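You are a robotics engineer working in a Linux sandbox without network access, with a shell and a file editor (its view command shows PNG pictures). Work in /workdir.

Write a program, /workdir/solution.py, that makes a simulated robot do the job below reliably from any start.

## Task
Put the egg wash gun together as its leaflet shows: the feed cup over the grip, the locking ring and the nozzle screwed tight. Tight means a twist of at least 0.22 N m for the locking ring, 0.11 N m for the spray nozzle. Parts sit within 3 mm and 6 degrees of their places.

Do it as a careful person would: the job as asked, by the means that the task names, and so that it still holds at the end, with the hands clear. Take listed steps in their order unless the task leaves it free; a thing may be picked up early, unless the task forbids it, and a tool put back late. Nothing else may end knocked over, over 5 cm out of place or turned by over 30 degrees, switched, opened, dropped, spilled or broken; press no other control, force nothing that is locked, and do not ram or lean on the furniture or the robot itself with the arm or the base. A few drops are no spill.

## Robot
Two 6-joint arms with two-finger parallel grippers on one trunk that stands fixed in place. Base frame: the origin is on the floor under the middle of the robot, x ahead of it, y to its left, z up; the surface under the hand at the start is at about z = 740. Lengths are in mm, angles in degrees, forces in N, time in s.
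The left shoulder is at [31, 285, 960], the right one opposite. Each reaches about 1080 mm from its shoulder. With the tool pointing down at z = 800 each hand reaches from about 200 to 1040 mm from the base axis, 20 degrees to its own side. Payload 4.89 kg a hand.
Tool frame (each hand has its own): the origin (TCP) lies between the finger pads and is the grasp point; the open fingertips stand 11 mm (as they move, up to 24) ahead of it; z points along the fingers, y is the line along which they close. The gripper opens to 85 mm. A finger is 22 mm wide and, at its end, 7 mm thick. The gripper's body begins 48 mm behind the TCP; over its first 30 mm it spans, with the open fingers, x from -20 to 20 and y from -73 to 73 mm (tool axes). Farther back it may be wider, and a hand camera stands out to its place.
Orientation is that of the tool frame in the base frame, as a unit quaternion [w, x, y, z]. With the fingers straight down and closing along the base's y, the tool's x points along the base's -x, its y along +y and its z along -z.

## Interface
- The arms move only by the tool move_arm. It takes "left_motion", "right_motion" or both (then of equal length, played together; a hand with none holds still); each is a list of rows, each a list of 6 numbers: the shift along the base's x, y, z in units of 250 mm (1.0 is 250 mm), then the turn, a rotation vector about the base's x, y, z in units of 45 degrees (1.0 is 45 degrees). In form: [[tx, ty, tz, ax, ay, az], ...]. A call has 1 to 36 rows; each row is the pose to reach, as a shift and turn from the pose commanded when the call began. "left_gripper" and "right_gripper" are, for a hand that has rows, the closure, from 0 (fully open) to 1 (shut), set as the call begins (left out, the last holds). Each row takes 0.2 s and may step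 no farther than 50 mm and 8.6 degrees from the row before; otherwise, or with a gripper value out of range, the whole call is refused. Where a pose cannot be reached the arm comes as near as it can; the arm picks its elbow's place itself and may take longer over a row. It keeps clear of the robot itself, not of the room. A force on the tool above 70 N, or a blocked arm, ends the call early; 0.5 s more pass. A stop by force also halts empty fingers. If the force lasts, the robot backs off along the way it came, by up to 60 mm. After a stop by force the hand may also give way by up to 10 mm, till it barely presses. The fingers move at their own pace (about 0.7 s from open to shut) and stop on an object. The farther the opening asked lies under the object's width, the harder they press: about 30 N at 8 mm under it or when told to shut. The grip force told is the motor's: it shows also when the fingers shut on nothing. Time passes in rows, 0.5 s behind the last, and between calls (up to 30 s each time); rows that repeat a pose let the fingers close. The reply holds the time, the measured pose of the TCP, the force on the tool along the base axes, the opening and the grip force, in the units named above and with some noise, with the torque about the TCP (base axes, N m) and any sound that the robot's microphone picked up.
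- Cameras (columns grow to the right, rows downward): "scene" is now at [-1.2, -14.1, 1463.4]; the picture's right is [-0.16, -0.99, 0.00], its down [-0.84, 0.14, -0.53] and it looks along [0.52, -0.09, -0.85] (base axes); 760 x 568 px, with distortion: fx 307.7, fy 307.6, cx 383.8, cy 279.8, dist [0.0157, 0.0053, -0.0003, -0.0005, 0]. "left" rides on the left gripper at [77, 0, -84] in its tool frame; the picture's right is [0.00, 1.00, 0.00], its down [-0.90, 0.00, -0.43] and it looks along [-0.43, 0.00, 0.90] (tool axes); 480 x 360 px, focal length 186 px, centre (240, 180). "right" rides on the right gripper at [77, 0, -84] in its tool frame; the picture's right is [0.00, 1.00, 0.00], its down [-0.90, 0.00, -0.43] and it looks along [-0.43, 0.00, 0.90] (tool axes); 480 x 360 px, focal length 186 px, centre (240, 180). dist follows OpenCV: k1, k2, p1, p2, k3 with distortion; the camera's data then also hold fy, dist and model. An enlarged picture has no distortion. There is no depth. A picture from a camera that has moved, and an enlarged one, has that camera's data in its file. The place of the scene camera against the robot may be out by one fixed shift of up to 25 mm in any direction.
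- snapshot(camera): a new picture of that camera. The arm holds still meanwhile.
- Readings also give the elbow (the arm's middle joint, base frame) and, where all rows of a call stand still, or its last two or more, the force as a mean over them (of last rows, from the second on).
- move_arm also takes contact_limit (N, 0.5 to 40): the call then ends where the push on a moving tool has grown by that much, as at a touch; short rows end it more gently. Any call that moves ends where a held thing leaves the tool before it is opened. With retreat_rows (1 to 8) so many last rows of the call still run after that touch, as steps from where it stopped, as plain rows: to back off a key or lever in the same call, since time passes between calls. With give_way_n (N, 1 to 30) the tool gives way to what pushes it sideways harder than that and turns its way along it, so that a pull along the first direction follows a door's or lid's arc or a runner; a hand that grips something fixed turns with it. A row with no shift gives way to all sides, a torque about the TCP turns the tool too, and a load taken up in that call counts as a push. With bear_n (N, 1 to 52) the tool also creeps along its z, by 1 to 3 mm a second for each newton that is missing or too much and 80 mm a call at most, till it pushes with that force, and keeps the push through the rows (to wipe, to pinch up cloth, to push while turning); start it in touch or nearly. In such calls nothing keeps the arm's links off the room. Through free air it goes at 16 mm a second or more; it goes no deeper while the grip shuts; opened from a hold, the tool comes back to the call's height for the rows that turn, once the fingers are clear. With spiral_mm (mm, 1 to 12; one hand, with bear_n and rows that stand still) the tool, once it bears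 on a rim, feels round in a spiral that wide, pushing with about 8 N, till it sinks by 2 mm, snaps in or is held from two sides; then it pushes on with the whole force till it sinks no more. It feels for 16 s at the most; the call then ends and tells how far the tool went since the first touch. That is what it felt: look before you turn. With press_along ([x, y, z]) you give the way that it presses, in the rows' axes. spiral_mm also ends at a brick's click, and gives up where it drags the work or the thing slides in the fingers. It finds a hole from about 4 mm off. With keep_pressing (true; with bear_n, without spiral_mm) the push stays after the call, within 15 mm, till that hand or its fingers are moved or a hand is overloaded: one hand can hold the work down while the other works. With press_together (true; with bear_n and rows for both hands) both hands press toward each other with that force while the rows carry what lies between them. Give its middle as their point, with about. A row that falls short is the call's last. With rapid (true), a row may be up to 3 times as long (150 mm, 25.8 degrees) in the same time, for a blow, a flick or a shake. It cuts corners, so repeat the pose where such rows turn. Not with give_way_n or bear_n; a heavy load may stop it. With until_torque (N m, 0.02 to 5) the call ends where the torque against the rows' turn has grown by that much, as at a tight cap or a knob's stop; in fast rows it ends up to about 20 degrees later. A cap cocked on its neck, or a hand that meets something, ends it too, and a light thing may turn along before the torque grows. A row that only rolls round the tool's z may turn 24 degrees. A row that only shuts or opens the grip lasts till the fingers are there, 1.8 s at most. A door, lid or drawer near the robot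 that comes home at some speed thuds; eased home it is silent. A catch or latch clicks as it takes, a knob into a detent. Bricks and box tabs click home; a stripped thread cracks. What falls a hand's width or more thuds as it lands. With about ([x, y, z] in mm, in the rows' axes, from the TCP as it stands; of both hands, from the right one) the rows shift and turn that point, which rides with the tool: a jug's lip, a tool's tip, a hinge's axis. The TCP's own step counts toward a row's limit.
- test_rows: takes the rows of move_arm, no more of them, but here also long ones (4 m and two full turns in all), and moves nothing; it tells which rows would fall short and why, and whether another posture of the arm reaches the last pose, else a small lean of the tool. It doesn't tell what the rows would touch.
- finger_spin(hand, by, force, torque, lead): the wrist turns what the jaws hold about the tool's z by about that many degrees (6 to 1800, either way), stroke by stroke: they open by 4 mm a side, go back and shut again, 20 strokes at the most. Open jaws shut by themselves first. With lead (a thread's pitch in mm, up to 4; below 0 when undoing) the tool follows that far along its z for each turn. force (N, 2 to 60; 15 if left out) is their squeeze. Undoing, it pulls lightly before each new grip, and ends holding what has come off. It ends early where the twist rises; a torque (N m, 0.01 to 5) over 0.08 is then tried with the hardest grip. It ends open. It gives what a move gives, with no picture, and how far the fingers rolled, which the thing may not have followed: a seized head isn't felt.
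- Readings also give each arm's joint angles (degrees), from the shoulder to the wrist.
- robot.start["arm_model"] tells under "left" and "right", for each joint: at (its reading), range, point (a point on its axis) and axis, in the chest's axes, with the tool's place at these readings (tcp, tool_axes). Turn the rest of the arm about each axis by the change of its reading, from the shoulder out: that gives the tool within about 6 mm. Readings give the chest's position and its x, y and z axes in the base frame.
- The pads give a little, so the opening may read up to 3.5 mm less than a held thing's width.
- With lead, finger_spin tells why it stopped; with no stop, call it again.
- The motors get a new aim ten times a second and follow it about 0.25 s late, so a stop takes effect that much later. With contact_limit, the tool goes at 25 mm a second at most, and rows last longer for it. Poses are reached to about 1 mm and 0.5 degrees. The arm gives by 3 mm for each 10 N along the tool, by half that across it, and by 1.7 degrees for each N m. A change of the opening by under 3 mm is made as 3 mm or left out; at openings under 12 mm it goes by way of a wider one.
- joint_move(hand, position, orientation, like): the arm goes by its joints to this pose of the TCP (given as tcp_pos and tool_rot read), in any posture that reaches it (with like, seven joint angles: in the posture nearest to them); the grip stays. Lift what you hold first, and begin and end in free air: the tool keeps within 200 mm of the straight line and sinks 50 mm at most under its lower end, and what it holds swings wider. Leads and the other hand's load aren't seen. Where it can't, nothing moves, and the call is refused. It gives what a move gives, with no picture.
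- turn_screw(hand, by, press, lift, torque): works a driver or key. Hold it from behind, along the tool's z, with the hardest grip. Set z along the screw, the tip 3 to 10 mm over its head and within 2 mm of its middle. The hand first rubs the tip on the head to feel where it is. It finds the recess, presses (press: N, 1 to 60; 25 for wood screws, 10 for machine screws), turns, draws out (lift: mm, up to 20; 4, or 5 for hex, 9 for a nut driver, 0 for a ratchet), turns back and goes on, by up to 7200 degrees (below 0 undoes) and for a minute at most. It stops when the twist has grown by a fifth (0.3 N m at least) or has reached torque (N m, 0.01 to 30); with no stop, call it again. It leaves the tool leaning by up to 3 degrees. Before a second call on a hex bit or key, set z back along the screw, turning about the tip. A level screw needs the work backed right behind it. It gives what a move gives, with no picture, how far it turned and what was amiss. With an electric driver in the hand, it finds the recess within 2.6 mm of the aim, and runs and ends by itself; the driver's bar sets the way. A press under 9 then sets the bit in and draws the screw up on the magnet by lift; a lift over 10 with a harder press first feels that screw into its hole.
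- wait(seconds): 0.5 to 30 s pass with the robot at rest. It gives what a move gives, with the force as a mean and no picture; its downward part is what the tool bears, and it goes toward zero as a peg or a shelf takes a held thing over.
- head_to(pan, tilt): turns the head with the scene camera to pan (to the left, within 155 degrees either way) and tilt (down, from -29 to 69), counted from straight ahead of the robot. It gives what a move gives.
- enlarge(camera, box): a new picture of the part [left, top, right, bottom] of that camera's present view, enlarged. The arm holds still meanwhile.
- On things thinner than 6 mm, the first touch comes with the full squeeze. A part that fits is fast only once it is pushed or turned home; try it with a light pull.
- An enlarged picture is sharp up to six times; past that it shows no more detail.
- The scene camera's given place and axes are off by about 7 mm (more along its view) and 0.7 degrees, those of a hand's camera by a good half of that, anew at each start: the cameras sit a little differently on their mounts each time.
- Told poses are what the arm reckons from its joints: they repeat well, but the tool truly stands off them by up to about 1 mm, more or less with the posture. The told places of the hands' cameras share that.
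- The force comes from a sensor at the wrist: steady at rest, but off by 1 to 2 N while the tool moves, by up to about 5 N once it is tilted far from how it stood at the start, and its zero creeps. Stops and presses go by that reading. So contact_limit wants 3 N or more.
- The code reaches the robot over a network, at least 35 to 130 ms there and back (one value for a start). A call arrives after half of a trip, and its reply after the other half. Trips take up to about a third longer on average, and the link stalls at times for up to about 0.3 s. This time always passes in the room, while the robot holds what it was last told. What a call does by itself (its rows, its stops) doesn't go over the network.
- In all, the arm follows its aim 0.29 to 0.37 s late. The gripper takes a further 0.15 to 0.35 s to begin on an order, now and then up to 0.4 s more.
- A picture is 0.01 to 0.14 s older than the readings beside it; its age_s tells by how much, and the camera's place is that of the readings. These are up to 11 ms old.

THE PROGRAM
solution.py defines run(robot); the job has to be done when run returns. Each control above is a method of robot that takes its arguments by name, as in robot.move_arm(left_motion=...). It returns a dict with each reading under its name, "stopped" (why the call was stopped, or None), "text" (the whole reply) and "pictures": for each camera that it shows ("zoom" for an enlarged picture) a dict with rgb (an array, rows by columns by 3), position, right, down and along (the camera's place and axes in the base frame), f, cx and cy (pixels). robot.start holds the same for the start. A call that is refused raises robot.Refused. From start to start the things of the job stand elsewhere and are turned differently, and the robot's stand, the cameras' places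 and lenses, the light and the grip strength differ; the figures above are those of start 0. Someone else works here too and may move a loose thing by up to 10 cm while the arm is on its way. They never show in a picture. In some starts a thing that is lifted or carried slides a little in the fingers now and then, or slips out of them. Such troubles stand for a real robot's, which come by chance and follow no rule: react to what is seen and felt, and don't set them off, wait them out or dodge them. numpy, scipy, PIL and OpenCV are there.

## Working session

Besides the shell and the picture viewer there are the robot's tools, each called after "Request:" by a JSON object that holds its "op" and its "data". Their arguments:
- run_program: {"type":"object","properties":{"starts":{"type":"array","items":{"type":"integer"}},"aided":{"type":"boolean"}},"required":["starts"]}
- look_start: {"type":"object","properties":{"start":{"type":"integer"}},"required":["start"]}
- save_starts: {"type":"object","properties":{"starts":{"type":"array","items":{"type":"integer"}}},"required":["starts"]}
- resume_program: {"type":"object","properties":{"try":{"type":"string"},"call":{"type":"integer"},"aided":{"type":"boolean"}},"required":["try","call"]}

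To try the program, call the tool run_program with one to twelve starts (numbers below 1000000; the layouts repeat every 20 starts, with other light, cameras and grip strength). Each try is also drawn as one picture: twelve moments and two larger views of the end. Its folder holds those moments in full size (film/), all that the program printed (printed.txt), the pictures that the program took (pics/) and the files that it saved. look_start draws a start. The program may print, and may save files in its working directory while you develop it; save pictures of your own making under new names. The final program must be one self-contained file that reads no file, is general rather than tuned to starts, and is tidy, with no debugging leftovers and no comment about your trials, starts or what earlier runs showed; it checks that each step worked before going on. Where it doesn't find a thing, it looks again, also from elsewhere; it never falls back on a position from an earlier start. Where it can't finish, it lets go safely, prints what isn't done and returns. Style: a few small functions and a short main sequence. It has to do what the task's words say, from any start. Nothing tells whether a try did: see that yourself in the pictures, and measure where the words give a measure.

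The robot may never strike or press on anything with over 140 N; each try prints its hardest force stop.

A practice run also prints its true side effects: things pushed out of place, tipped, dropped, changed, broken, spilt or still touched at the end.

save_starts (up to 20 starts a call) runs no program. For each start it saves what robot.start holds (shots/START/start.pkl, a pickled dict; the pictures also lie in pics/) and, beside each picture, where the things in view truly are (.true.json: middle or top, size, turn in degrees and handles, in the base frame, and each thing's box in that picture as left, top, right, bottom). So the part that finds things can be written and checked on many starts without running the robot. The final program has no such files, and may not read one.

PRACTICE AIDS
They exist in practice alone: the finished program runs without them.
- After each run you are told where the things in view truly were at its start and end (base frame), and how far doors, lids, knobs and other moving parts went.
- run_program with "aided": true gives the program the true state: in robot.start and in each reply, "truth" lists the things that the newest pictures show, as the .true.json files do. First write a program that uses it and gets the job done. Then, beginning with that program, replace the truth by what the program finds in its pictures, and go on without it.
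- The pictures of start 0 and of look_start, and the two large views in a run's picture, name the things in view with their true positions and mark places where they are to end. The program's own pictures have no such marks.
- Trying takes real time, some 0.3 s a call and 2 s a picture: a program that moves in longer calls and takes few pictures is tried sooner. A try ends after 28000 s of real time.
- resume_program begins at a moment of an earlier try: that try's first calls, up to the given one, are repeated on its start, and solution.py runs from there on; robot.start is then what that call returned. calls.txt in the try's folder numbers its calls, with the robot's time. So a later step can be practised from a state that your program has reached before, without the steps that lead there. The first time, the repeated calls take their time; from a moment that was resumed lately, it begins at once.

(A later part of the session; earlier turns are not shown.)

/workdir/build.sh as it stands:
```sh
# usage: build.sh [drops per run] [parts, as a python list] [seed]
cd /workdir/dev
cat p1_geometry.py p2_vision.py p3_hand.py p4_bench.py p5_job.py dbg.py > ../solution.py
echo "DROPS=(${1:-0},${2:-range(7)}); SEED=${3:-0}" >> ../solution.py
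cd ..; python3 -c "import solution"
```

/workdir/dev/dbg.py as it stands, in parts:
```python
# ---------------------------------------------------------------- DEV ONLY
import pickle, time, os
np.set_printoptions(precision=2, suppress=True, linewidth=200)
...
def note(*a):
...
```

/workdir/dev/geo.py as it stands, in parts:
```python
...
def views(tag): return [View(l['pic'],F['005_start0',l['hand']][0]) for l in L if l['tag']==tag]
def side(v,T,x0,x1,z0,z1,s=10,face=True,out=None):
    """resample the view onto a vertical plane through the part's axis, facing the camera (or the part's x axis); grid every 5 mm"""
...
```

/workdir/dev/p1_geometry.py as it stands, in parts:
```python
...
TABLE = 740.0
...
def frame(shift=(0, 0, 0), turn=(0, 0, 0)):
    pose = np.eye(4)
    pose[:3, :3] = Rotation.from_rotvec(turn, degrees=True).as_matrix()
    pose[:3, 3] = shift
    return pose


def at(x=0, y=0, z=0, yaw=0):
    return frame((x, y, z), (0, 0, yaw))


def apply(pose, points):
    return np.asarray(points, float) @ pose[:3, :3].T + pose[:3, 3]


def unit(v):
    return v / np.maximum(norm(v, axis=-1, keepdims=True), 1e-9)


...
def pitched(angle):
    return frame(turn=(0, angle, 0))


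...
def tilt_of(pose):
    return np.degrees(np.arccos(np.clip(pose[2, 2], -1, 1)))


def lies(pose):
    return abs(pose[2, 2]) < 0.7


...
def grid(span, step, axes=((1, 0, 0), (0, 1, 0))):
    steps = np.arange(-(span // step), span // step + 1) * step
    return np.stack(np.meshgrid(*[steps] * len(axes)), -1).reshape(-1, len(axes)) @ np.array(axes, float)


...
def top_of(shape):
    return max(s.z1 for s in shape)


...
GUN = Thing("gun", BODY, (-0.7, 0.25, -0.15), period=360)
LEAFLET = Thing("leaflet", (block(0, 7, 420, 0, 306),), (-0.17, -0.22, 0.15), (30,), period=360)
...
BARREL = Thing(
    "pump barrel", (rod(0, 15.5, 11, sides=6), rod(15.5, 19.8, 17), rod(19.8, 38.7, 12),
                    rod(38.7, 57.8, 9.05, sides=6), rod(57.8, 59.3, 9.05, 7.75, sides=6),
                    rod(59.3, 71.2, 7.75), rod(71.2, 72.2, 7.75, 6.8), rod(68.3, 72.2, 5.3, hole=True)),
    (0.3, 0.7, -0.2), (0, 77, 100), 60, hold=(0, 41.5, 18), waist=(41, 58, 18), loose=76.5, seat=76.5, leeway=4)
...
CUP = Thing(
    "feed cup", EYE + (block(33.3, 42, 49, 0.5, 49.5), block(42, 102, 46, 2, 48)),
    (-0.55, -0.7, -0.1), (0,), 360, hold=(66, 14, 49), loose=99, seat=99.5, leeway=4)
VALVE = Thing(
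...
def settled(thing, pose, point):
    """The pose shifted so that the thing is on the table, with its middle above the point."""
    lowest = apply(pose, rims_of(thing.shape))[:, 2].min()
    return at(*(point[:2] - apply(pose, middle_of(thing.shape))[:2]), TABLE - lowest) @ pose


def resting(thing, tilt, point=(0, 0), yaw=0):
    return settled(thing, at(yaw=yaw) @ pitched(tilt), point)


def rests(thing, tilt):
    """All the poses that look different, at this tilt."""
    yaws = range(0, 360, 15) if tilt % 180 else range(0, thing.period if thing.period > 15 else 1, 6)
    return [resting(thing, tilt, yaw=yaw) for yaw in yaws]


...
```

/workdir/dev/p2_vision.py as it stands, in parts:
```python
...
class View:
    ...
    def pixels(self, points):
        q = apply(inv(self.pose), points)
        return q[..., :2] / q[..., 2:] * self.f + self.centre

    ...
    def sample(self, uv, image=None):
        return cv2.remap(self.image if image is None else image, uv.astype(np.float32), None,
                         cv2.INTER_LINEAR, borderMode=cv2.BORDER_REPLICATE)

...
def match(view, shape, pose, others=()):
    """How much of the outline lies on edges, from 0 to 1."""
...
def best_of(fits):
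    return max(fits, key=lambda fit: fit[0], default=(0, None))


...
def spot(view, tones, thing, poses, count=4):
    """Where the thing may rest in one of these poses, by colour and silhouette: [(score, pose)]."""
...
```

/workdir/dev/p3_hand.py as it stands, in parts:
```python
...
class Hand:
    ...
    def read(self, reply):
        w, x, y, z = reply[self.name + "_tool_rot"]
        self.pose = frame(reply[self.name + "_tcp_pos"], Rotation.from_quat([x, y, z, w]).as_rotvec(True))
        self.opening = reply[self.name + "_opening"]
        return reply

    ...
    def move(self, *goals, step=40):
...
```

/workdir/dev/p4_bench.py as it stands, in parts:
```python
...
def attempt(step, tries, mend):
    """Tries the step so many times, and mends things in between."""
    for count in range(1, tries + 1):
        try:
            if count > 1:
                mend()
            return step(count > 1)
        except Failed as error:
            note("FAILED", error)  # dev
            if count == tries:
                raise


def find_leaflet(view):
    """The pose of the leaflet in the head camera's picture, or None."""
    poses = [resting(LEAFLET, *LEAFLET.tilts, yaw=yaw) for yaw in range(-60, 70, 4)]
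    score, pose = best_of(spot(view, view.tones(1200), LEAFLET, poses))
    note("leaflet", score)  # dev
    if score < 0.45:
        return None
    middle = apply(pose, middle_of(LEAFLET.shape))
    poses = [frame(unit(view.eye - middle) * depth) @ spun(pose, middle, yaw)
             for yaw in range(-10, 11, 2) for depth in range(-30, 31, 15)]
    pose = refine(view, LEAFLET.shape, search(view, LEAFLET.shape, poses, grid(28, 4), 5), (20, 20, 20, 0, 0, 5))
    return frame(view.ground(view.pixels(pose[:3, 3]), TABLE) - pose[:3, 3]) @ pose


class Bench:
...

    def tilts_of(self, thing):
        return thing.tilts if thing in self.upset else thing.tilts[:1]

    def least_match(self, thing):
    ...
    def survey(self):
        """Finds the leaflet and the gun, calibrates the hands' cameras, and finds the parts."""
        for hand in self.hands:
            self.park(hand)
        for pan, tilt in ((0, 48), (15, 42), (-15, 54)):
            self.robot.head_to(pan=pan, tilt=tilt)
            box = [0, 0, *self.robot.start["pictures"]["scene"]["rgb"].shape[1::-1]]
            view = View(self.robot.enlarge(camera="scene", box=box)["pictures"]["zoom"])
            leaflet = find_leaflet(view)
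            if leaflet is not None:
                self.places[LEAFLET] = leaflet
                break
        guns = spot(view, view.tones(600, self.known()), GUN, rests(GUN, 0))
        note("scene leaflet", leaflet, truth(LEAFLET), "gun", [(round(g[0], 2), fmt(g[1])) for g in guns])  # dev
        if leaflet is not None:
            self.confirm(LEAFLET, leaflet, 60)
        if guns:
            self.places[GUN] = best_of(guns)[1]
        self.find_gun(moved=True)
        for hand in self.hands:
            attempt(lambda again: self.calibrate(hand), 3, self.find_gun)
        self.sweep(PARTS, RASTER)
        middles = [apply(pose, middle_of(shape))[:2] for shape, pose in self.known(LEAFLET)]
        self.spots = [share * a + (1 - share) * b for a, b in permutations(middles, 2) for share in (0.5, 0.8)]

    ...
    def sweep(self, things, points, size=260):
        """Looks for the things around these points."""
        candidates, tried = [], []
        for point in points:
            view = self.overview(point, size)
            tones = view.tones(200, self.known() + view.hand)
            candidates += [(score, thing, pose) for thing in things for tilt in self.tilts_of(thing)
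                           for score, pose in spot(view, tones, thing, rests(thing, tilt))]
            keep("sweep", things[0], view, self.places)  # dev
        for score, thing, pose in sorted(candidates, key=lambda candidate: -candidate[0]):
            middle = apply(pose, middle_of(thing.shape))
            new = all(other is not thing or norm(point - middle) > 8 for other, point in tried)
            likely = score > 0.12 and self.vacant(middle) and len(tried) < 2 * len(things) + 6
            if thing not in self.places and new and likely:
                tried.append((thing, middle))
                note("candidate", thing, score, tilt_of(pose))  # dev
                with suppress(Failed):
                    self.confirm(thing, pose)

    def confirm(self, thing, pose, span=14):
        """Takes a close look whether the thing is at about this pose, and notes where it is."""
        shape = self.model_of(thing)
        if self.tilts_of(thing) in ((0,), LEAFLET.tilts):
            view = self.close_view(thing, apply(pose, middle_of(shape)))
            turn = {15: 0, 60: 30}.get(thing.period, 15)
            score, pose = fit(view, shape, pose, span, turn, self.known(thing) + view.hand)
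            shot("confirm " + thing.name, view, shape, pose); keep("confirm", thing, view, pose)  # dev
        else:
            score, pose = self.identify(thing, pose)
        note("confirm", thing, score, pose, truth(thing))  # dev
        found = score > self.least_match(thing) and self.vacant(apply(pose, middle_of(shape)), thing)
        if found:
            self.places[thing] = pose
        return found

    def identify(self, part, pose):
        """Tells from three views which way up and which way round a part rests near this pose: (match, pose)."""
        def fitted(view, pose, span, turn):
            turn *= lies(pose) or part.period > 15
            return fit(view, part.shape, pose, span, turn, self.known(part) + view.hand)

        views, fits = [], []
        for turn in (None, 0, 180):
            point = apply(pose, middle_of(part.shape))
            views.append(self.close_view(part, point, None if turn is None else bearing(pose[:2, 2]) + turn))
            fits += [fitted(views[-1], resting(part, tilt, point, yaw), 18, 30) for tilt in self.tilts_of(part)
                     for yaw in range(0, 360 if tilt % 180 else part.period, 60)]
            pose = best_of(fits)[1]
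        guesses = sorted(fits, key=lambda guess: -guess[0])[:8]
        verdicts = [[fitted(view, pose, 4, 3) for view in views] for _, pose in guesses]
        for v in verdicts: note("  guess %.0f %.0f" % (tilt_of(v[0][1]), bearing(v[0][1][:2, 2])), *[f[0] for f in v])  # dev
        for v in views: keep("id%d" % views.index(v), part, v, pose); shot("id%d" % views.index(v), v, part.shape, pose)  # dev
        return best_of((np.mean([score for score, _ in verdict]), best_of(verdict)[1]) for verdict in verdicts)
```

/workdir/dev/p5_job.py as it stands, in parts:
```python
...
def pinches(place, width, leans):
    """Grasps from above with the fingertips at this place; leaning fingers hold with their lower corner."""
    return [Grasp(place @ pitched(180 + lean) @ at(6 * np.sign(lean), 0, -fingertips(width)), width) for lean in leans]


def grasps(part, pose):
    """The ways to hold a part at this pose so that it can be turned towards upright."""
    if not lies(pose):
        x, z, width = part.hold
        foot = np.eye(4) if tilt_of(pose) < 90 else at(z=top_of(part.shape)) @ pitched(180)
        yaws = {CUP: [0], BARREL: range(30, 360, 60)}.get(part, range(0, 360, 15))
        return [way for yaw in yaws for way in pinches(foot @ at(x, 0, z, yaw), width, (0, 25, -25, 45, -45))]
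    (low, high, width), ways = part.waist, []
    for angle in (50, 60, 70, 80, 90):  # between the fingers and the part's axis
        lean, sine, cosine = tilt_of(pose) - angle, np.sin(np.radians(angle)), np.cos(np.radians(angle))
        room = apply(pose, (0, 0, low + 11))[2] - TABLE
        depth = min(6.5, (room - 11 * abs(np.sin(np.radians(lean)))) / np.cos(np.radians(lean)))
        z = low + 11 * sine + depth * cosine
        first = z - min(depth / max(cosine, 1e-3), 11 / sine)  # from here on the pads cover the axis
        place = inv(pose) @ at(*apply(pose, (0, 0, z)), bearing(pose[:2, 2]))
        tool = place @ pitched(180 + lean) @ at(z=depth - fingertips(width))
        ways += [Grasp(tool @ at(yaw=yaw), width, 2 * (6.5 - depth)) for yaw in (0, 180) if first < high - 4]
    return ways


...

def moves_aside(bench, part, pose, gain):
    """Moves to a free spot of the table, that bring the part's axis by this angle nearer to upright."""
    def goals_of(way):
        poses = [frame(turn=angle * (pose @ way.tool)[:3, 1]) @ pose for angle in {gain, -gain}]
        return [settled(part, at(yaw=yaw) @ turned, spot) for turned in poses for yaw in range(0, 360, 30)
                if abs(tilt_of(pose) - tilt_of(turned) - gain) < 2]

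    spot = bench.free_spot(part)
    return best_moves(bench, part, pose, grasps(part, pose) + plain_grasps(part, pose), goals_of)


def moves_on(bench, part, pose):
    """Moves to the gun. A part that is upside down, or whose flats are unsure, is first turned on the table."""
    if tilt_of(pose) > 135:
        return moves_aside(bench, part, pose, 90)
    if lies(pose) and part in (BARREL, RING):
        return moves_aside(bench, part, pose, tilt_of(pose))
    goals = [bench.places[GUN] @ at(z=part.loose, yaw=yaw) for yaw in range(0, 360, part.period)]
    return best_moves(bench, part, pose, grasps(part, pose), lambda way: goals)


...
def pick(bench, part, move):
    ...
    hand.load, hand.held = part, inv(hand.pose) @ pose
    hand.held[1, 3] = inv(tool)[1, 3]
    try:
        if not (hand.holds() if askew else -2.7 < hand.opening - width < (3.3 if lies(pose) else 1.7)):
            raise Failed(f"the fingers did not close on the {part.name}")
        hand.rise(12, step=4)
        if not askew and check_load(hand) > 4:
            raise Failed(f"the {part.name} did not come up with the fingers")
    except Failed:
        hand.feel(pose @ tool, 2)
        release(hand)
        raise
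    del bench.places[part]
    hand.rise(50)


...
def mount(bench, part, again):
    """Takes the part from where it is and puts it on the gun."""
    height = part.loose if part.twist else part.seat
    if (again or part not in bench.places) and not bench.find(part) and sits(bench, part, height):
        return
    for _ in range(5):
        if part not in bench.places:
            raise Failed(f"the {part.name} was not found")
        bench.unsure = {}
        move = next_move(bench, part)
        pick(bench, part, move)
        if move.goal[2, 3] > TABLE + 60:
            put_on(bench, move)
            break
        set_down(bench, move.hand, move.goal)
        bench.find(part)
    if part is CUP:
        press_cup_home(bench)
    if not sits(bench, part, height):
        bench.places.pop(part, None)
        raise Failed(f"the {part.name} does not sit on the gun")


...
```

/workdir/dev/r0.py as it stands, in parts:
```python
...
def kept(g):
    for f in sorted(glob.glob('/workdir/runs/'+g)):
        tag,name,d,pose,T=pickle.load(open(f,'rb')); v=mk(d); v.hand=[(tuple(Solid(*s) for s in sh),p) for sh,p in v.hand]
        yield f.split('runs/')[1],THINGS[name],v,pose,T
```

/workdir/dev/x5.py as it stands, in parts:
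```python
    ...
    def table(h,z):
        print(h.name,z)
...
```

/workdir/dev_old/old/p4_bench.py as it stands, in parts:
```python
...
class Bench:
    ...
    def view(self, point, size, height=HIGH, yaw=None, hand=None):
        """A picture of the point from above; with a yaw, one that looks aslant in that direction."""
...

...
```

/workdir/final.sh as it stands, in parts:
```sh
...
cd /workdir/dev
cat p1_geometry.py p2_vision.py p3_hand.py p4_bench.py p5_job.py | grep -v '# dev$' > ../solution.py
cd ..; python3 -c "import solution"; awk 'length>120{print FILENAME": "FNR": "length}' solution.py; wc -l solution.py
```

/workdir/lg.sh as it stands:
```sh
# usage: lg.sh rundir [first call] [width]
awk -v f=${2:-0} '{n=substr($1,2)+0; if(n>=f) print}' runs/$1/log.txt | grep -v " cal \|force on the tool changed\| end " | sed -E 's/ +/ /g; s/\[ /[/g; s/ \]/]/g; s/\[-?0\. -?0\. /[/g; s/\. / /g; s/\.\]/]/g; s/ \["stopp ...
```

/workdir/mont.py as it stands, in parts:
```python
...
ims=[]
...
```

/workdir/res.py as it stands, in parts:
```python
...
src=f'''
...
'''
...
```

```bash
cd /workdir; python3 - <<'E'
import re
def sub(f,a,b,n=1):
    s=open('dev/'+f).read(); assert s.count(a)>=1,(f,a); 
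    if n==1: assert s.count(a)==1,(f,a,s.count(a))
    open('dev/'+f,'w').write(s.replace(a,b))
sub('p1_geometry.py','''def resting(thing, tilt, point=(0, 0), yaw=0):
    return settled(thing, at(yaw=yaw) @ pitched(tilt), point)


def rests(thing, tilt):
    """All the poses that look different, at this tilt."""
    yaws = range(0, 360, 15) if tilt % 180 else range(0, thing.period if thing.period > 15 else 1, 6)
    return [resting(thing, tilt, yaw=yaw) for yaw in yaws]
''','''def stances(thing):
    """The ways in which the thing can rest, the usual one first."""
    return [pitched(tilt) for tilt in thing.tilts] + [cup_rolled(90)] * (thing is CUP)


def cup_rolled(angle):
    """A turn about the cup's long axis, in the cup's frame."""
    return frame((0, 0, 25), (angle, 0, 0)) @ at(z=-25)


def resting(thing, stance, point=(0, 0), yaw=0):
    return settled(thing, at(yaw=yaw) @ stance, point)


def rests(thing, stance):
    """All the poses that look different, in this stance."""
    yaws = range(0, 360, 15) if lies(stance) else range(0, thing.period if thing.period > 15 else 1, 6)
    return [resting(thing, stance, yaw=yaw) for yaw in yaws]
''')
sub('p1_geometry.py','(-0.55, -0.7, -0.1), (0,), 360,','(-0.55, -0.7, -0.1), (0, 90), 360,')
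sub('p4_bench.py','resting(LEAFLET, *LEAFLET.tilts, yaw=yaw)','resting(LEAFLET, *stances(LEAFLET), yaw=yaw)')
sub('p4_bench.py','''    def tilts_of(self, thing):
        return thing.tilts if thing in self.upset else thing.tilts[:1]
''','''    def stances_of(self, thing):
        return stances(thing) if thing in self.upset else stances(thing)[:1]
''')
sub('p4_bench.py','rests(GUN, 0)','rests(GUN, *stances(GUN))')
sub('p4_bench.py','''for tilt in self.tilts_of(thing)
                           for score, pose in spot(view, tones, thing, rests(thing, tilt))]''','''for stance in self.stances_of(thing)
                           for score, pose in spot(view, tones, thing, rests(thing, stance))]''')
sub('p4_bench.py','if self.tilts_of(thing) in ((0,), LEAFLET.tilts):','if len(self.stances_of(thing)) == 1 and not lies(pose):')
sub('p4_bench.py','''            fits += [fitted(views[-1], resting(part, tilt, point, yaw), 18, 30) for tilt in self.tilts_of(part)
                     for yaw in range(0, 360 if tilt % 180 else part.period, 60)]''','''            fits += [fitted(views[-1], resting(part, stance, point, yaw), 18, 30) for stance in self.stances_of(part)
                     for yaw in range(0, 360 if lies(stance) else part.period, 60)]''')
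sub('p4_bench.py','''        return best_of((np.mean([score for score, _ in verdict]), best_of(verdict)[1]) for verdict in verdicts)
''','''        score, pose = best_of((np.mean([score for score, _ in verdict]), best_of(verdict)[1]) for verdict in verdicts)
        if part is CUP:  # only its scale tells its top from its underside
            note("ink", [[round(ink(view, p), 3) for view in views] for p in (pose, pose @ cup_rolled(180))])  # dev
            pose = max(pose, pose @ cup_rolled(180), key=lambda pose: sum(ink(view, pose) for view in views))
        return score, pose
''')
sub('p4_bench.py','''        except Failed as error:
            note("FAILED", error)  # dev
''','''        except Failed:
            note("FAILED", sys.exc_info()[1])  # dev
''')
sub('dbg.py','import pickle, time, os','import pickle, time, os, sys')
s=open('dev/p2_vision.py').read()
print(repr(s[-200:]))
s=s.rstrip('\n')+'''


def ink(view, cup):
    """How clearly print shows on top of a cup at this pose: below 0 if it is blank there, 0 if that is hidden."""
    face = apply(cup, grid(16, 0.5) + (72, 0, 48))
    shades = view.sample(view.pixels(face)[None])[..., 0]
    shows = unit(view.eye - face.mean(0)) @ cup[:3, 2] > 0.25
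    return shows * (1 - np.percentile(shades, 3) / np.median(shades) - 0.06)
'''+s[len(s.rstrip('\n'))+1:]
open('dev/p2_vision.py','w').write(s)
E
cat > dev/c1.py <<'E'
exec(open('/workdir/dev/r0.py').read())
vals=[]
for g in ('05[5-7]_*/k*_confirm.pkl','05[5-7]_*/k*_hover.pkl','060_*/k*_hover.pkl','060_*/k*_confirm.pkl'):
    for f,t,v,pose,T in kept(g):
        if t is CUP and match(v,CUP.shape,pose)>0.38: print(f,T['feed cup']['tilt'],'%.2f %.3f'%(match(v,CUP.shape,pose),ink(v,pose)+.06), 'blank %.3f'%(ink(v,pose@cup_rolled(90))+.06))
E
sh build.sh; cat dev/d0.py; python3 dev/c1.py | awk '{print $2,$3,$4,$6}' | sort -k1,1n -k3,3n | column -c 200
```

```text
'unt:\n            pose = best_of(overlay(view, evidence, thing.shape, at(*point[:2]) @ pose) for pose in poses)[1]\n            found.append(overlay(view, evidence, thing.shape, pose))\n    return found\n'
import sys,glob,pickle,json,time
for f in ('p1_geometry','p2_vision','p3_hand','p4_bench','p5_job','dbg'): exec(open('/workdir/dev/%s.py'%f).read())
def start_truth(s):
    T={}
    for f in glob.glob('/workdir/shots/%d/pics/*.true.json'%(s%20)):
        d=json.load(open(f)); d=d if isinstance(d,list) else d.get('things',d)
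        for x in d:
            if x['name']!='leaflet' or abs(x['centre'][1])<400: T[x['name']]=x
    return T
def scene_data(g='01[23]'): return {int(f.split('start')[1].split('/')[0]):pickle.load(open(f,'rb')) for f in glob.glob('/workdir/runs/%s_start*/data.pkl'%g)}bash: column: command not found
```

```bash
cd /workdir; python3 dev/c1.py | awk '{print $2,$3,$4,$6}' | sort -k1,1n -k3,3n | paste - - - - - - 
```

```text
0 0.58 0.180 0.060	0 0.59 0.191 0.060	0 0.62 0.193 0.060	0 0.65 0.200 0.060	0 0.64 0.212 0.060	0 0.59 0.228 0.060
0 0.65 0.235 0.060	0 0.64 0.238 0.060	0 0.67 0.238 0.060	0 0.64 0.239 0.060	0 0.62 0.253 0.060	0 0.59 0.259 0.060
0 0.64 0.272 0.060	0 0.60 0.276 0.060	0 0.67 0.281 0.060	0 0.60 0.283 0.060	0 0.65 0.287 0.060	0 0.63 0.295 0.060
0 0.56 0.302 0.060	0 0.61 0.309 0.060	0 0.65 0.314 0.060	0 0.66 0.319 0.060	0 0.61 0.324 0.060	0 0.65 0.329 0.060
0 0.61 0.330 0.060	0 0.65 0.332 0.060	0 0.61 0.335 0.060	0 0.66 0.339 0.060	0 0.63 0.356 0.060	0 0.61 0.360 0.060
0 0.62 0.360 0.060	0 0.61 0.363 0.060	0 0.67 0.366 0.060	0 0.65 0.370 0.060	0 0.58 0.376 0.060	0 0.62 0.385 0.060
0 0.60 0.394 0.060	0 0.64 0.398 0.060	0 0.59 0.410 0.060	0 0.68 0.416 0.060	0 0.65 0.438 0.060	90 0.50 0.001 0.060
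90 0.50 0.001 0.060	90 0.51 0.001 0.060	90 0.51 0.002 0.060	90 0.49 0.006 0.060	90 0.50 0.007 0.060	90 0.41 0.008 0.060
90 0.49 0.008 0.060	90 0.50 0.008 0.060	90 0.49 0.009 0.060	90 0.42 0.022 0.060	90 0.42 0.022 0.060	90 0.43 0.022 0.060
90 0.42 0.023 0.060	90 0.42 0.023 0.060	90 0.39 0.024 0.060	90 0.42 0.035 0.060	90 0.42 0.036 0.060	
```

```bash
cd /workdir; python3 - <<'E'
def sub(f,a,b):
    s=open('dev/'+f).read(); assert s.count(a)==1,(f,a,s.count(a))
    open('dev/'+f,'w').write(s.replace(a,b))
sub('p2_vision.py','np.median(shades) - 0.06)','np.median(shades) - 0.1)')
sub('p5_job.py','''    if not lies(pose):
        x, z, width = part.hold
        foot = np.eye(4) if tilt_of(pose) < 90 else at(z=top_of(part.shape)) @ pitched(180)
        yaws = {CUP: [0], BARREL: range(30, 360, 60)}.get(part, range(0, 360, 15))
        return [way for yaw in yaws for way in pinches(foot @ at(x, 0, z, yaw), width, (0, 25, -25, 45, -45))]
''','''    if part is CUP or not lies(pose):
        x, z, width = part.hold
        foot = np.eye(4) if tilt_of(pose) < 90 else at(z=top_of(part.shape)) @ pitched(180)
        places = [foot @ at(x, 0, z, yaw) for yaw in (range(30, 360, 60) if part is BARREL else range(0, 360, 15))]
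        if part is CUP:
            places = [cup_rolled(angle) @ at(x, 0, z) for angle in range(0, 360, 90)]
        return [way for place in places for way in pinches(place, width, (0, 25, -25, 45, -45))]
''')
sub('p5_job.py','''def moves_aside(bench, part, pose, gain):
    """Moves to a free spot of the table, that bring the part's axis by this angle nearer to upright."""''','''def moves_aside(bench, part, pose, gain, axis=np.eye(4)):
    """Moves to a free spot of the table, that bring this z axis of the part by this angle nearer to upright."""''')
sub('p5_job.py','if abs(tilt_of(pose) - tilt_of(turned) - gain) < 2]','if abs(tilt_of(pose @ axis) - tilt_of(turned @ axis) - gain) < 2]')
sub('p5_job.py','''    """Moves to the gun. A part that is upside down, or whose flats are unsure, is first turned on the table."""
''','''    """Moves to the gun. A part that has rolled over, or whose flats are unsure, is first turned on the table."""
    if part is CUP and tilt_of(pose) > 45 and lies(pose @ pitched(-90)):
        return moves_aside(bench, part, pose, 90, pitched(-90))  # onto its bottom
''')
E
sed -n 36,48p dev/p5_job.py; sh lg.sh 060_start150 392 170 | head -20; cat dev/z0.py; cat runs/060_start150/calls.txt | sed -n 400,416p | cut -c1-150
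```

```text
        tool = place @ pitched(180 + lean) @ at(z=depth - fingertips(width))
        ways += [Grasp(tool @ at(yaw=yaw), width, 2 * (6.5 - depth)) for yaw in (0, 180) if first < high - 4]
    return ways


def plain_grasps(part, pose):
    """The ways to hold a lying part at its middle, from any side."""
    (x, y, z), ways = apply(pose, middle_of(part.shape)), []
    for yaw in range(0, 360, 15) if lies(pose) else ():
        place = inv(pose) @ at(x, y, max(TABLE + 2, z - 8), bearing(pose[:2, 2]) + yaw)
        points = np.abs(apply(inv(place), bulk_of(part.shape)))
        width = 2 * points[points[:, 0] < 11, 1].max()
        ways += [way._replace(flaw=abs(wrap(4 * yaw)) / 15, askew=yaw % 90 > 0)
#392 gun 0.41 [485.6 45.8] [-96.5] T:[484.5 45.3] [-107] t0
#392 sits locking ring 0.72 -0.20 [485.5 45.7 819.3] [-96.5] T:[485 45 820] [22] t0
#392 pick feed cup 216.3 right tilt 0 roll -168 width 49 put tilt 0 roll -127
#399 hover feed cup 0.66 [543.3 -164.9 739.5] [-155.9] T:[542.8 -163.8] [-156] t0
#402 gripped 49.3 26.7 [-0.08 0.16 -0.13]
#404 load feed cup 0.66 49.3 [0.46 0.05 0.02] x0.5 t0.2 exp [543.1 -165.2 750.9] [0 0.16 -155.9] T:[542.8 -164.8 752] [-156] t0
#405 INJECT feed cup row 8 of 20
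#408 FAILED the held thing left the tool
#413 confirm gun 0.56 [486.2 45.3] [-107.4] T:[484.5 45.3] [-107] t0
#449 candidate feed cup 0.64 0.00
#452 confirm feed cup 0.50 [558.4 -128.7 739.5] [-138.6] T:[557.2 -128.0 739] [-138] t90
#452 pick feed cup 213.6 left tilt 0 roll -96 width 49 put tilt 0 roll -73
#458 hover feed cup 0.42 [558.9 -129.3 739.5] [-138.7] T:[557.2 -128.0 739] [-138] t90
#458 FAILED the feed cup was no longer there
#465 confirm gun 0.56 [486.0 44.9] [-107.2] T:[484.5 45.3] [-107] t0
#469 confirm feed cup 0.50 [557.3 -130.4 739.5] [-138.7] T:[557.2 -128.0 739] [-138] t90
#469 pick feed cup 209.3 left tilt 0 roll -96 width 49 put tilt 0 roll -73
#475 hover feed cup 0.42 [557.6 -129.2 739.5] [-137.6] T:[557.2 -128.0 739] [-138] t90
#475 FAILED the feed cup was no longer there
#482 confirm gun 0.56 [486.2 45.1] [-107.1] T:[484.5 45.3] [-107] t0

def resumed(robot, mounts, places, built):
    robot = Spy(robot)
    r = robot.wait(seconds=0.5)
    s0 = pickle.load(open('/workdir/shots/0/start.pkl', 'rb'))
    robot.start = dict(s0, **{k: v for k, v in r.items() if k != 'pictures'})
    b = Bench(robot); robot.bench = b
    for h, m in zip(b.hands, mounts): h.mount = frame(m[:3], m[3:6]); h.asked = h.opening
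    b.places = dict(places); b.built = {p: p.seat for p in PARTS[:built]}
    b.busy = max(b.hands, key=lambda h: h.pose[0, 3])
    middles = [apply(pose, middle_of(shape))[:2] for shape, pose in b.known(LEAFLET)]
    b.spots = [share * a + (1 - share) * c for a, c in permutations(middles, 2) for share in (0.5, 0.8)]
    return b
400 1075.5 s move_arm
401 1079.8 s move_arm
402 1082.3 s move_arm
403 1084.5 s move_arm
404 1084.6 s enlarge
405 1086.8 s move_arm
406 1089.1 s move_arm
407 1090.8 s move_arm
408 1092.3 s move_arm
409 1095.2 s move_arm
410 1096.8 s move_arm
411 1102.0 s move_arm
412 1103.8 s move_arm
413 1103.9 s enlarge
414 1107.5 s move_arm
415 1112.6 s move_arm
416 1113.9 s move_arm
```

```bash
cd /workdir; python3 - <<'E'
def sub(f,a,b):
    s=open('dev/'+f).read(); assert s.count(a)==1,(f,a,s.count(a))
    open('dev/'+f,'w').write(s.replace(a,b))
sub('p5_job.py','''    """The ways to hold a lying part at its middle, from any side."""''','''    """The ways to hold a round part that lies, at its middle and from any side."""''')
sub('p5_job.py','for yaw in range(0, 360, 15) if lies(pose) else ():','for yaw in range(0, 360, 15) if lies(pose) and part is not CUP else ():')
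E
sh build.sh; python3 res.py 060_start150 449 4 "b.places[CUP]=at(558,-128,739.5,-138); b.upset.add(CUP); b.find(CUP); fasten(b,CUP)"; tail -5 solution.py | cut -c1-400
```

```text
def run(robot):
    T={t.name:t for t in PARTS+(GUN,LEAFLET)}
    b=resumed(robot,[[0.74, -1.0, 5.77, -0.08, -0.26, -0.06], [-2.05, -5.55, -2.28, -0.09, -0.05, 0.12]],{T[k]:frame(*v) for k,v in {'leaflet': ([657.2, 18.05, 740.0], [0.74, 29.99, -2.76]), 'gun': ([486.25, 45.32, 740.0], [-0.0, -0.0, -107.48]), 'spring': ([545.2, 53.27, 740.0], [0.0, 0.0, 0.0]), 'locking ring': ([370.42, 123.34, 740.0], [0.0, 0.0, 0.0]), 'pump barrel': ([367.01, 208.73, 740.0], 
    b.places[CUP]=at(558,-128,739.5,-138); b.upset.add(CUP); b.find(CUP); fasten(b,CUP)
```

Request:
{"op": "resume_program", "data": {"try": "060_start150", "call": 449, "aided": true}}

```text
start 150: the program crashed; ended at 3812 s after 720 calls; force stops 0; side effects: gun cup is still touched; pressed on wood table with the arm or base; picture: runs/062_start150/film.png
truly, at the start (base frame, mm): spray gun body middle [485.0, -15.0, 786.0], turned -90.0 degrees; gun piston middle [272.0, 24.0, 766.0], turned -37.0 degrees; piston spring middle [580.0, 25.0, 750.0], turned 35.0 degrees; pump barrel middle [366.0, 208.0, 776.0], turned 119.0 degrees; feed cup middle [502.0, -182.0, 765.0], turned -156.0 degrees; swirl valve middle [612.0, 211.0, 748.0], turned 136.0 degrees; locking ring middle [370.0, 123.0, 751.0], turned 52.0 degrees; spray nozzle middle [392.0, 26.0, 754.0], turned -72.0 degrees; leaflet middle [748.0, 4.0, 873.0], turned -93.0 degrees
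truly, at the end (base frame, mm): spray gun body middle [480.0, -22.0, 786.0], turned -107.0 degrees; piston spring middle [498.0, 36.0, 821.0], turned -19.0 degrees; pump barrel middle [498.0, 36.0, 853.0], turned 133.0 degrees; feed cup middle [544.0, 35.0, 959.0], turned -2.0 degrees; swirl valve middle [612.0, 211.0, 748.0], turned 136.0 degrees; locking ring middle [497.0, 36.0, 830.0], turned 22.0 degrees; spray nozzle middle [392.0, 26.0, 754.0], turned -72.0 degrees; leaflet middle [777.0, -3.0, 873.0], turned -99.0 degrees; cube tin middle [565.0, -652.0, 767.0], turned -90.0 degrees; cube tin middle [565.0, -560.0, 767.0], turned -90.0 degrees; frozen plain dough roll middle [545.0, -775.0, 764.0], turned -90.0 degrees
Traceback (most recent call last):
  File "solution.py", line 1369, in run
    b.places[CUP]=at(558,-128,739.5,-138); b.upset.add(CUP); b.find(CUP); fasten(b,CUP)
                                                                          ~~~~~~^^^^^^^
  File "solution.py", line 1251, in fasten
    attempt(lambda again: mount(bench, part, again), 10, lambda: recover(bench))
    ~~~~~~~^^^^^^^^^^^^^^^^^^^^^^^^^^^^^^^^^^^^^^^^^^^^^^^^^^^^^^^^^^^^^^^^^^^^^
  File "solution.py", line 671, in attempt
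    return step(count > 1)
  File "solution.py", line 1251, in <lambda>
    attempt(lambda again: mount(bench, part, again), 10, lambda: recover(bench))
                          ~~~~~^^^^^^^^^^^^^^^^^^^^
  File "solution.py", line 1238, in mount
    put_on(bench, move)
    ~~~~~~^^^^^^^^^^^^^
  File "solution.py", line 1133, in put_on
    raise Failed(f"the {hand.load.name} did not go onto the gun")
<run_path>.Failed: the feed cup did not go onto the gun
```

```bash
cd /workdir; sh lg.sh 062_start150 0 170 | head -70
```

```text
#0 todo {}
#11 guess 90 132 0.60 0.63 0.61
#11 guess 90 132 0.61 0.63 0.61
#11 guess 90 132 0.61 0.63 0.61
#11 guess 0 0 0.50 0.51 0.49
#11 guess 0 0 0.50 0.50 0.50
#11 guess 0 0 0.50 0.52 0.51
#11 guess 90 124 0.28 0.29 0.35
#11 guess 90 -48 0.33 0.28 0.26
#11 ink [[np.float32(-0.0), np.float32(-0.0), np.float32(0.186)], [np.float32(-0.0), np.float32(-0.013), np.float32(-0.0)]]
#11 confirm feed cup 0.61 [574.8 -147.2 764.5] [39.7 -102.5 -102.5] T:[557.2 -128.0 739] [-138] t90
#11 pick feed cup 174.1 right tilt 45 roll -165 width 49 put tilt 45 roll 46
#15 hover feed cup 0.69 [574.7 -147.5 764.5] [39.4 -102.7 -102.7] T:[557.2 -128.0 739] [-138] t90
#18 gripped 49.9 23.3 [-0.22 -0.31 -0.1]
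#20 load feed cup 0.58 49.9 [-0.94 -1.6 0.57] x0.8 t0.0 exp [575.0 -147.9 776.6] [39.4 -102.7 -102.7] T:[557.2 -129.0 751] [-138] t90
#25 gun 0.66 [486.3 45.1] [-106.9] T:[484.5 45.3] [-107] t0
#27 load feed cup 0.58 49.6 [0.26 1.8 0.52] x1.2 t-0.0 exp [486.4 45.0 963.2] [0.04 -0.04 77.3] T:[485.9 46.4 963] [77] t1
#28 move_arm stopped in row 3 (right hand): the arm was blocked (forearm on something outside); the commanded pose is now the measured one ['the right forearm leant on so
#28 FAILED stopped in row 3 (right hand): the arm was blocked (forearm on something outside); the commanded pose is now the measured one
#29 move_arm None ['hardest press of base, trunk or arm so far: 133 N', 'stops so far: 1']
#30 move_arm None ['hardest press of base, trunk or arm so far: 133 N', 'stops so far: 1']
#31 move_arm None ['hardest press of base, trunk or arm so far: 133 N', 'stops so far: 1']
#32 confirm gun 0.48 [486 45.2] [-106.6] T:[485.5 46.3] [-107] t0
#33 move_arm None ['hardest press of base, trunk or arm so far: 133 N', 'stops so far: 1']
#34 move_arm None ['hardest press of base, trunk or arm so far: 133 N', 'stops so far: 1']
#35 move_arm None ['hardest press of base, trunk or arm so far: 133 N', 'stops so far: 1']
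#37 move_arm None ['hardest press of base, trunk or arm so far: 133 N', 'stops so far: 1']
#38 move_arm None ['hardest press of base, trunk or arm so far: 133 N', 'stops so far: 1']
#39 move_arm None ['hardest press of base, trunk or arm so far: 133 N', 'stops so far: 1']
#40 move_arm None ['hardest press of base, trunk or arm so far: 133 N', 'stops so far: 1']
#41 move_arm None ['hardest press of base, trunk or arm so far: 133 N', 'stops so far: 1']
#42 move_arm None ['hardest press of base, trunk or arm so far: 133 N', 'stops so far: 1']
#43 move_arm None ['hardest press of base, trunk or arm so far: 133 N', 'stops so far: 1']
#44 move_arm None ['hardest press of base, trunk or arm so far: 133 N', 'stops so far: 1']
#46 move_arm None ['hardest press of base, trunk or arm so far: 133 N', 'stops so far: 1']
#47 move_arm None ['hardest press of base, trunk or arm so far: 133 N', 'stops so far: 1']
#49 move_arm None ['hardest press of base, trunk or arm so far: 133 N', 'stops so far: 1']
#50 move_arm None ['hardest press of base, trunk or arm so far: 133 N', 'stops so far: 1']
#51 move_arm None ['hardest press of base, trunk or arm so far: 133 N', 'stops so far: 1']
#52 guess 90 -57 0.60 0.63 0.61
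#52 guess 90 -57 0.60 0.63 0.61
#52 guess 90 -57 0.60 0.63 0.61
#52 guess 90 -56 0.60 0.63 0.61
#52 guess 0 0 0.48 0.53 0.57
#52 guess 0 0 0.47 0.54 0.54
#52 guess 0 0 0.47 0.51 0.55
#52 guess 0 0 0.47 0.51 0.55
#52 ink [[np.float32(-0.0), np.float32(-0.0), np.float32(0.138)], [np.float32(-0.0), np.float32(-0.055), np.float32(-0.0)]]
#52 confirm feed cup 0.61 [518.7 116.5 764.5] [87.3 25.7 25.7] T:[531.5 94.6 739] [33] t90
#52 pick feed cup 236.5 left tilt 0 roll 49 width 49 put tilt 0 roll 18
#53 move_arm None ['hardest press of base, trunk or arm so far: 133 N', 'stops so far: 1']
#54 move_arm None ['hardest press of base, trunk or arm so far: 133 N', 'stops so far: 1']
#55 move_arm None ['hardest press of base, trunk or arm so far: 133 N', 'stops so far: 1']
#56 hover feed cup 0.68 [518.4 116.8 764.5] [87.3 25.5 25.5] T:[531.5 94.6 739] [33] t90
#57 move_arm None ['hardest press of base, trunk or arm so far: 133 N', 'stops so far: 1']
#58 move_arm None ['hardest press of base, trunk or arm so far: 133 N', 'stops so far: 1']
#59 move_arm None ['hardest press of base, trunk or arm so far: 133 N', 'stops so far: 1']
#59 gripped 48.7 21.1 [0.32 0.4 0.27]
#60 move_arm None ['hardest press of base, trunk or arm so far: 133 N', 'stops so far: 1']
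#61 load feed cup 0.60 48.7 [0.71 0.48 -1.1] x0.8 t-0.0 exp [518.4 116.7 775.9] [87.3 25.5 25.5] T:[531.5 94.6 751] [33] t90
#62 move_arm None ['hardest press of base, trunk or arm so far: 133 N', 'stops so far: 1']
#63 move_arm None ['hardest press of base, trunk or arm so far: 133 N', 'stops so far: 1']
#64 move_arm None ['hardest press of base, trunk or arm so far: 133 N', 'stops so far: 1']
#65 move_arm None ['hardest press of base, trunk or arm so far: 133 N', 'stops so far: 1']
#67 move_arm None ['hardest press of base, trunk or arm so far: 133 N', 'stops so far: 1']
#68 move_arm None ['hardest press of base, trunk or arm so far: 133 N', 'stops so far: 1']
#69 move_arm None ['hardest press of base, trunk or arm so far: 133 N', 'stops so far: 1']
#70 move_arm None ['hardest press of base, trunk or arm so far: 133 N', 'stops so far: 1']
#72 move_arm None ['hardest press of base, trunk or arm so far: 133 N', 'stops so far: 1']
#73 move_arm None ['hardest press of base, trunk or arm so far: 133 N', 'stops so far: 1']
```

View /workdir/runs/062_start150/film.png

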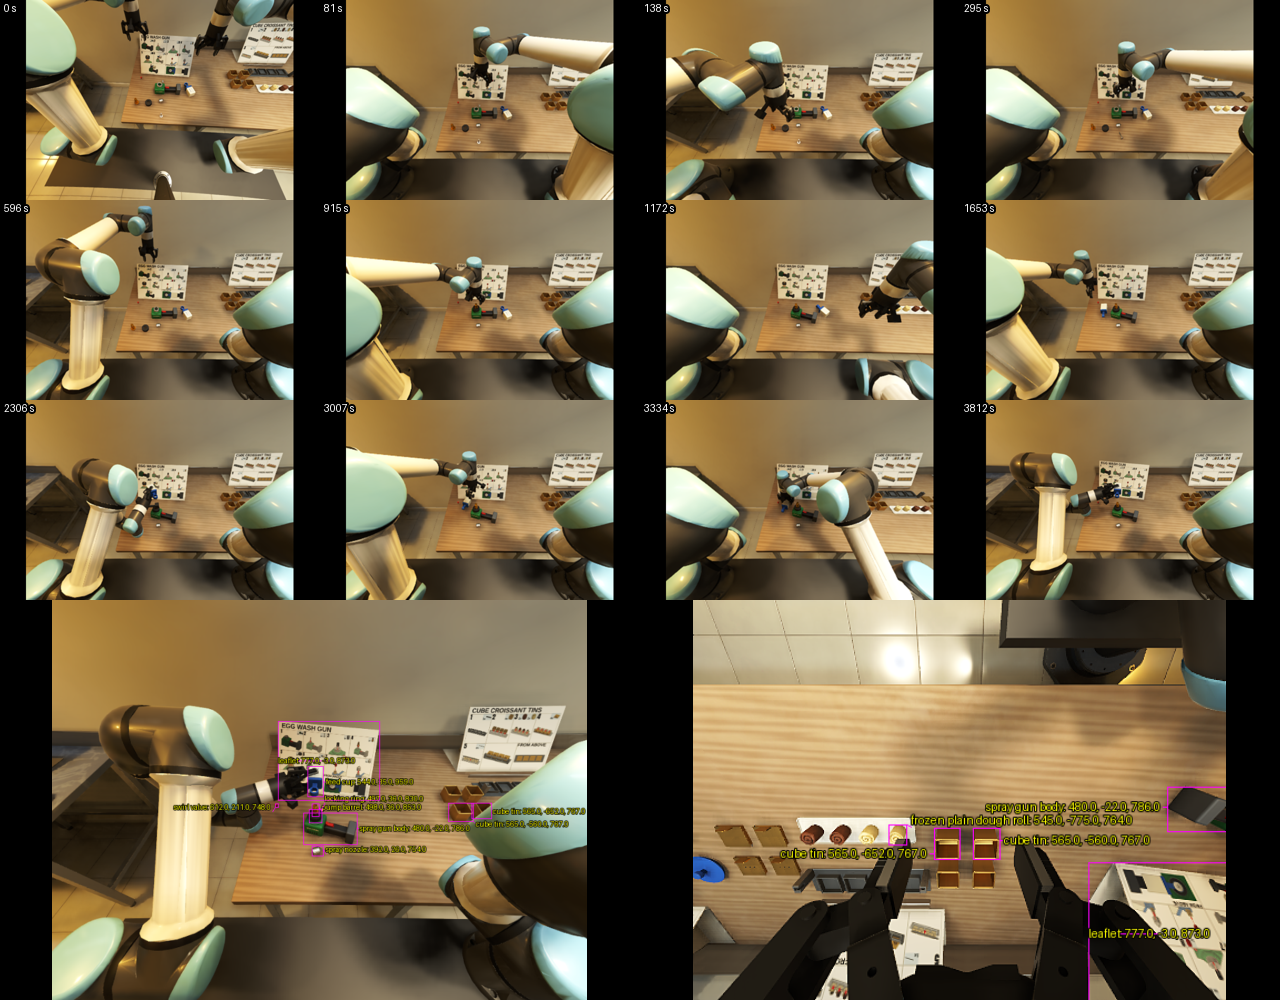

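```bash
cd /workdir; python3 - <<'E'
def sub(f,a,b):
    s=open('dev/'+f).read(); assert s.count(a)==1,(f,a,s.count(a))
    open('dev/'+f,'w').write(s.replace(a,b))
sub('p5_job.py','        if move.goal[2, 3] > TABLE + 60:\n','        if np.allclose(move.goal[:2, 3], bench.places[GUN][:2, 3]):\n')
sub('p4_bench.py','[[round(ink(view, p), 3) for view','[[round(float(ink(view, p)), 3) for view')
E
sh build.sh; python3 res.py 060_start150 449 4 "b.places[CUP]=at(558,-128,739.5,-138); b.upset.add(CUP); b.find(CUP); mount(b,CUP,False)"
```

```text
(no output)
```

Request:
{"op": "resume_program", "data": {"try": "060_start150", "call": 449, "aided": true}}

```text
start 150: the program ran to its end; ended at 1605 s after 101 calls; force stops 0; side effects: none; picture: runs/063_start150/film.png
truly, at the start (base frame, mm): spray gun body middle [485.0, -15.0, 786.0], turned -90.0 degrees; gun piston middle [272.0, 24.0, 766.0], turned -37.0 degrees; piston spring middle [580.0, 25.0, 750.0], turned 35.0 degrees; pump barrel middle [366.0, 208.0, 776.0], turned 119.0 degrees; feed cup middle [502.0, -182.0, 765.0], turned -156.0 degrees; swirl valve middle [612.0, 211.0, 748.0], turned 136.0 degrees; locking ring middle [370.0, 123.0, 751.0], turned 52.0 degrees; spray nozzle middle [392.0, 26.0, 754.0], turned -72.0 degrees; leaflet middle [748.0, 4.0, 873.0], turned -93.0 degrees
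truly, at the end (base frame, mm): spray gun body middle [468.0, -12.0, 786.0], turned -107.0 degrees; pump barrel middle [486.0, 46.0, 853.0], turned 133.0 degrees; feed cup middle [473.0, 3.0, 863.0], turned -107.0 degrees; swirl valve middle [612.0, 211.0, 748.0], turned 136.0 degrees; locking ring middle [486.0, 46.0, 830.0], turned 22.0 degrees; spray nozzle middle [392.0, 26.0, 754.0], turned -72.0 degrees; leaflet middle [748.0, 4.0, 873.0], turned -93.0 degrees; cube tin middle [565.0, -652.0, 767.0], turned -90.0 degrees; cube tin middle [565.0, -560.0, 767.0], turned -90.0 degrees; frozen plain dough roll middle [545.0, -775.0, 764.0], turned -90.0 degrees
```

```bash
cd /workdir; sh lg.sh 063_start150 0 170 | head -70
```

```text
#0 todo {}
#11 guess 90 131 0.61 0.62 0.62
#11 guess 90 132 0.61 0.62 0.61
#11 guess 90 132 0.61 0.62 0.62
#11 guess 0 0 0.48 0.52 0.51
#11 guess 0 0 0.48 0.51 0.50
#11 guess 0 0 0.48 0.51 0.51
#11 guess 90 123 0.26 0.30 0.34
#11 guess 90 -48 0.32 0.29 0.27
#11 ink [[-0.0, -0.0, 0.193], [-0.0, -0.014, -0.0]]
#11 confirm feed cup 0.62 [575.3 -147.5 764.5] [39.5 -102.7 -102.7] T:[557.2 -128.0 739] [-138] t90
#11 pick feed cup 173.6 left tilt 45 roll -116 width 49 put tilt 45 roll 103
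#18 hover feed cup 0.71 [573.9 -147.8 764.5] [39.8 -102.4 -102.4] T:[557.2 -128.0 739] [-138] t90
#21 gripped 49.6 22.3 [-0.09 -0.41 0.6]
#23 load feed cup 0.59 49.6 [-1.2 -1.0 0.67] x1.2 t-0.6 exp [574.0 -147.9 775.9] [39.8 -102.4 -102.4] T:[557.2 -129.0 751] [-138] t90
#42 guess 90 -167 0.62 0.66 0.69
#42 guess 90 13 0.62 0.67 0.69
#42 guess 90 12 0.60 0.67 0.69
#42 guess 90 -167 0.62 0.66 0.69
#42 guess 90 12 0.60 0.67 0.69
#42 guess 90 -165 0.61 0.66 0.69
#42 guess 90 103 0.51 0.53 0.48
#42 guess 90 -76 0.51 0.54 0.51
#42 ink [[0.0, 0.0, 0.02], [-0.0, -0.063, 0.0]]
#42 confirm feed cup 0.66 [564.5 126.2 842] [-10.6 89.5 10.6] T:[633.5 142.0] [-167] t90
#42 pick feed cup 194.2 left tilt 45 roll 106 width 49 put tilt 45 roll 147
#47 hover feed cup 0.66 [565.7 126.8 842] [-10.2 89.5 10.2] T:[633.5 142.0] [-167] t90
#50 gripped 49.6 22.2 [-0.25 0.51 0.68]
#52 load feed cup 0.58 49.6 [0.05 -0.22 -0.46] x0.2 t0.3 exp [567 126.8 853.3] [-10.2 89.5 10.2] T:[546.4 128.8 751] [4] t90
#69 guess 90 44 0.59 0.69 0.70
#69 guess 90 -136 0.60 0.69 0.70
#69 guess 90 44 0.59 0.69 0.70
#69 guess 90 -136 0.60 0.69 0.70
#69 guess 90 -136 0.60 0.69 0.70
#69 guess 90 44 0.59 0.69 0.70
#69 guess 90 136 0.50 0.50 0.53
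#69 guess 90 -137 0.59 0.69 0.70
#69 ink [[-0.0, 0.0, 0.0], [0.0, 0.013, 0.012]]
#69 confirm feed cup 0.66 [571.2 112.9 842] [-34.6 85.0 34.6] T:[622.1 163.0] [-136] t90
#69 pick feed cup 172.6 left tilt 45 roll 37 width 49 put tilt 45 roll -93
#74 hover feed cup 0.72 [572.4 114.4 842] [-34.3 85.1 34.3] T:[622.1 163.0] [-136] t90
#77 gripped 49.9 25.7 [-0.14 0.19 -0.02]
#79 load feed cup 0.72 49.6 [0.01 -0.58 1] x1.0 t0.2 exp [571.8 114.7 853.6] [-34.3 85.1 34.3] T:[615.6 168.6 751] [-125] t90
#83 gun 0.54 [485.4 45.8] [-106.7] T:[484.5 45.3] [-107] t0
#85 load feed cup 0.66 49.6 [0.12 1.2 -0.18] x0.9 t0.6 exp [486.1 46.3 924.4] [0.4 -0.09 -106.6] T:[486.0 47.7 924] [-107] t1
#88 down stopped in row 10 (left hand): the force 18.6 T:[486.0 46.7 857] [-107] t1
#89 load feed cup 0.60 49.3 [-0.07] x0.1 t0.0 exp [485.6 45.6 857.6] [-0.07 0.32 -106.6] T:[486.0 46.7 857] [-107] t1
#90 move_arm stopped in row 3 (left hand): it sank and bears again, or is held from two sides; the commanded pose is now the measured one ['the left tool went since the f
#90 spiral 0.42 [0.7, -1.3, 2.8] [485.8 45.6 839.4] [2.3 1.3 -106.9] T:[486.0 45.7 834] [-107] t3
#97 move_arm stopped in row 3 (left hand): it sank and bears again, or is held from two sides; the commanded pose is now the measured one ['the left tool went since the f
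#97 pressed 30.1 [0.03 -0.04 -4.4] T:[486.0 45.7 840] [-107] t0
#101 gun 0.57 [486.0 46.0] [-107.5] T:[485.5 45.3] [-107] t0
#101 sits feed cup 0.64 0.22 [486.1 45.7 839.7] [-108.1] T:[486.0 45.7 835] [-107] t3
```

```bash
cd /workdir; d=runs/063_start150; python3 mont.py m.png 3 0.75 $d/o042_id*.jpg $d/o069_id*.jpg $d/o079_load.jpg $d/o085_load.jpg $d/o101_sits.jpg
```

```text
(no output)
```

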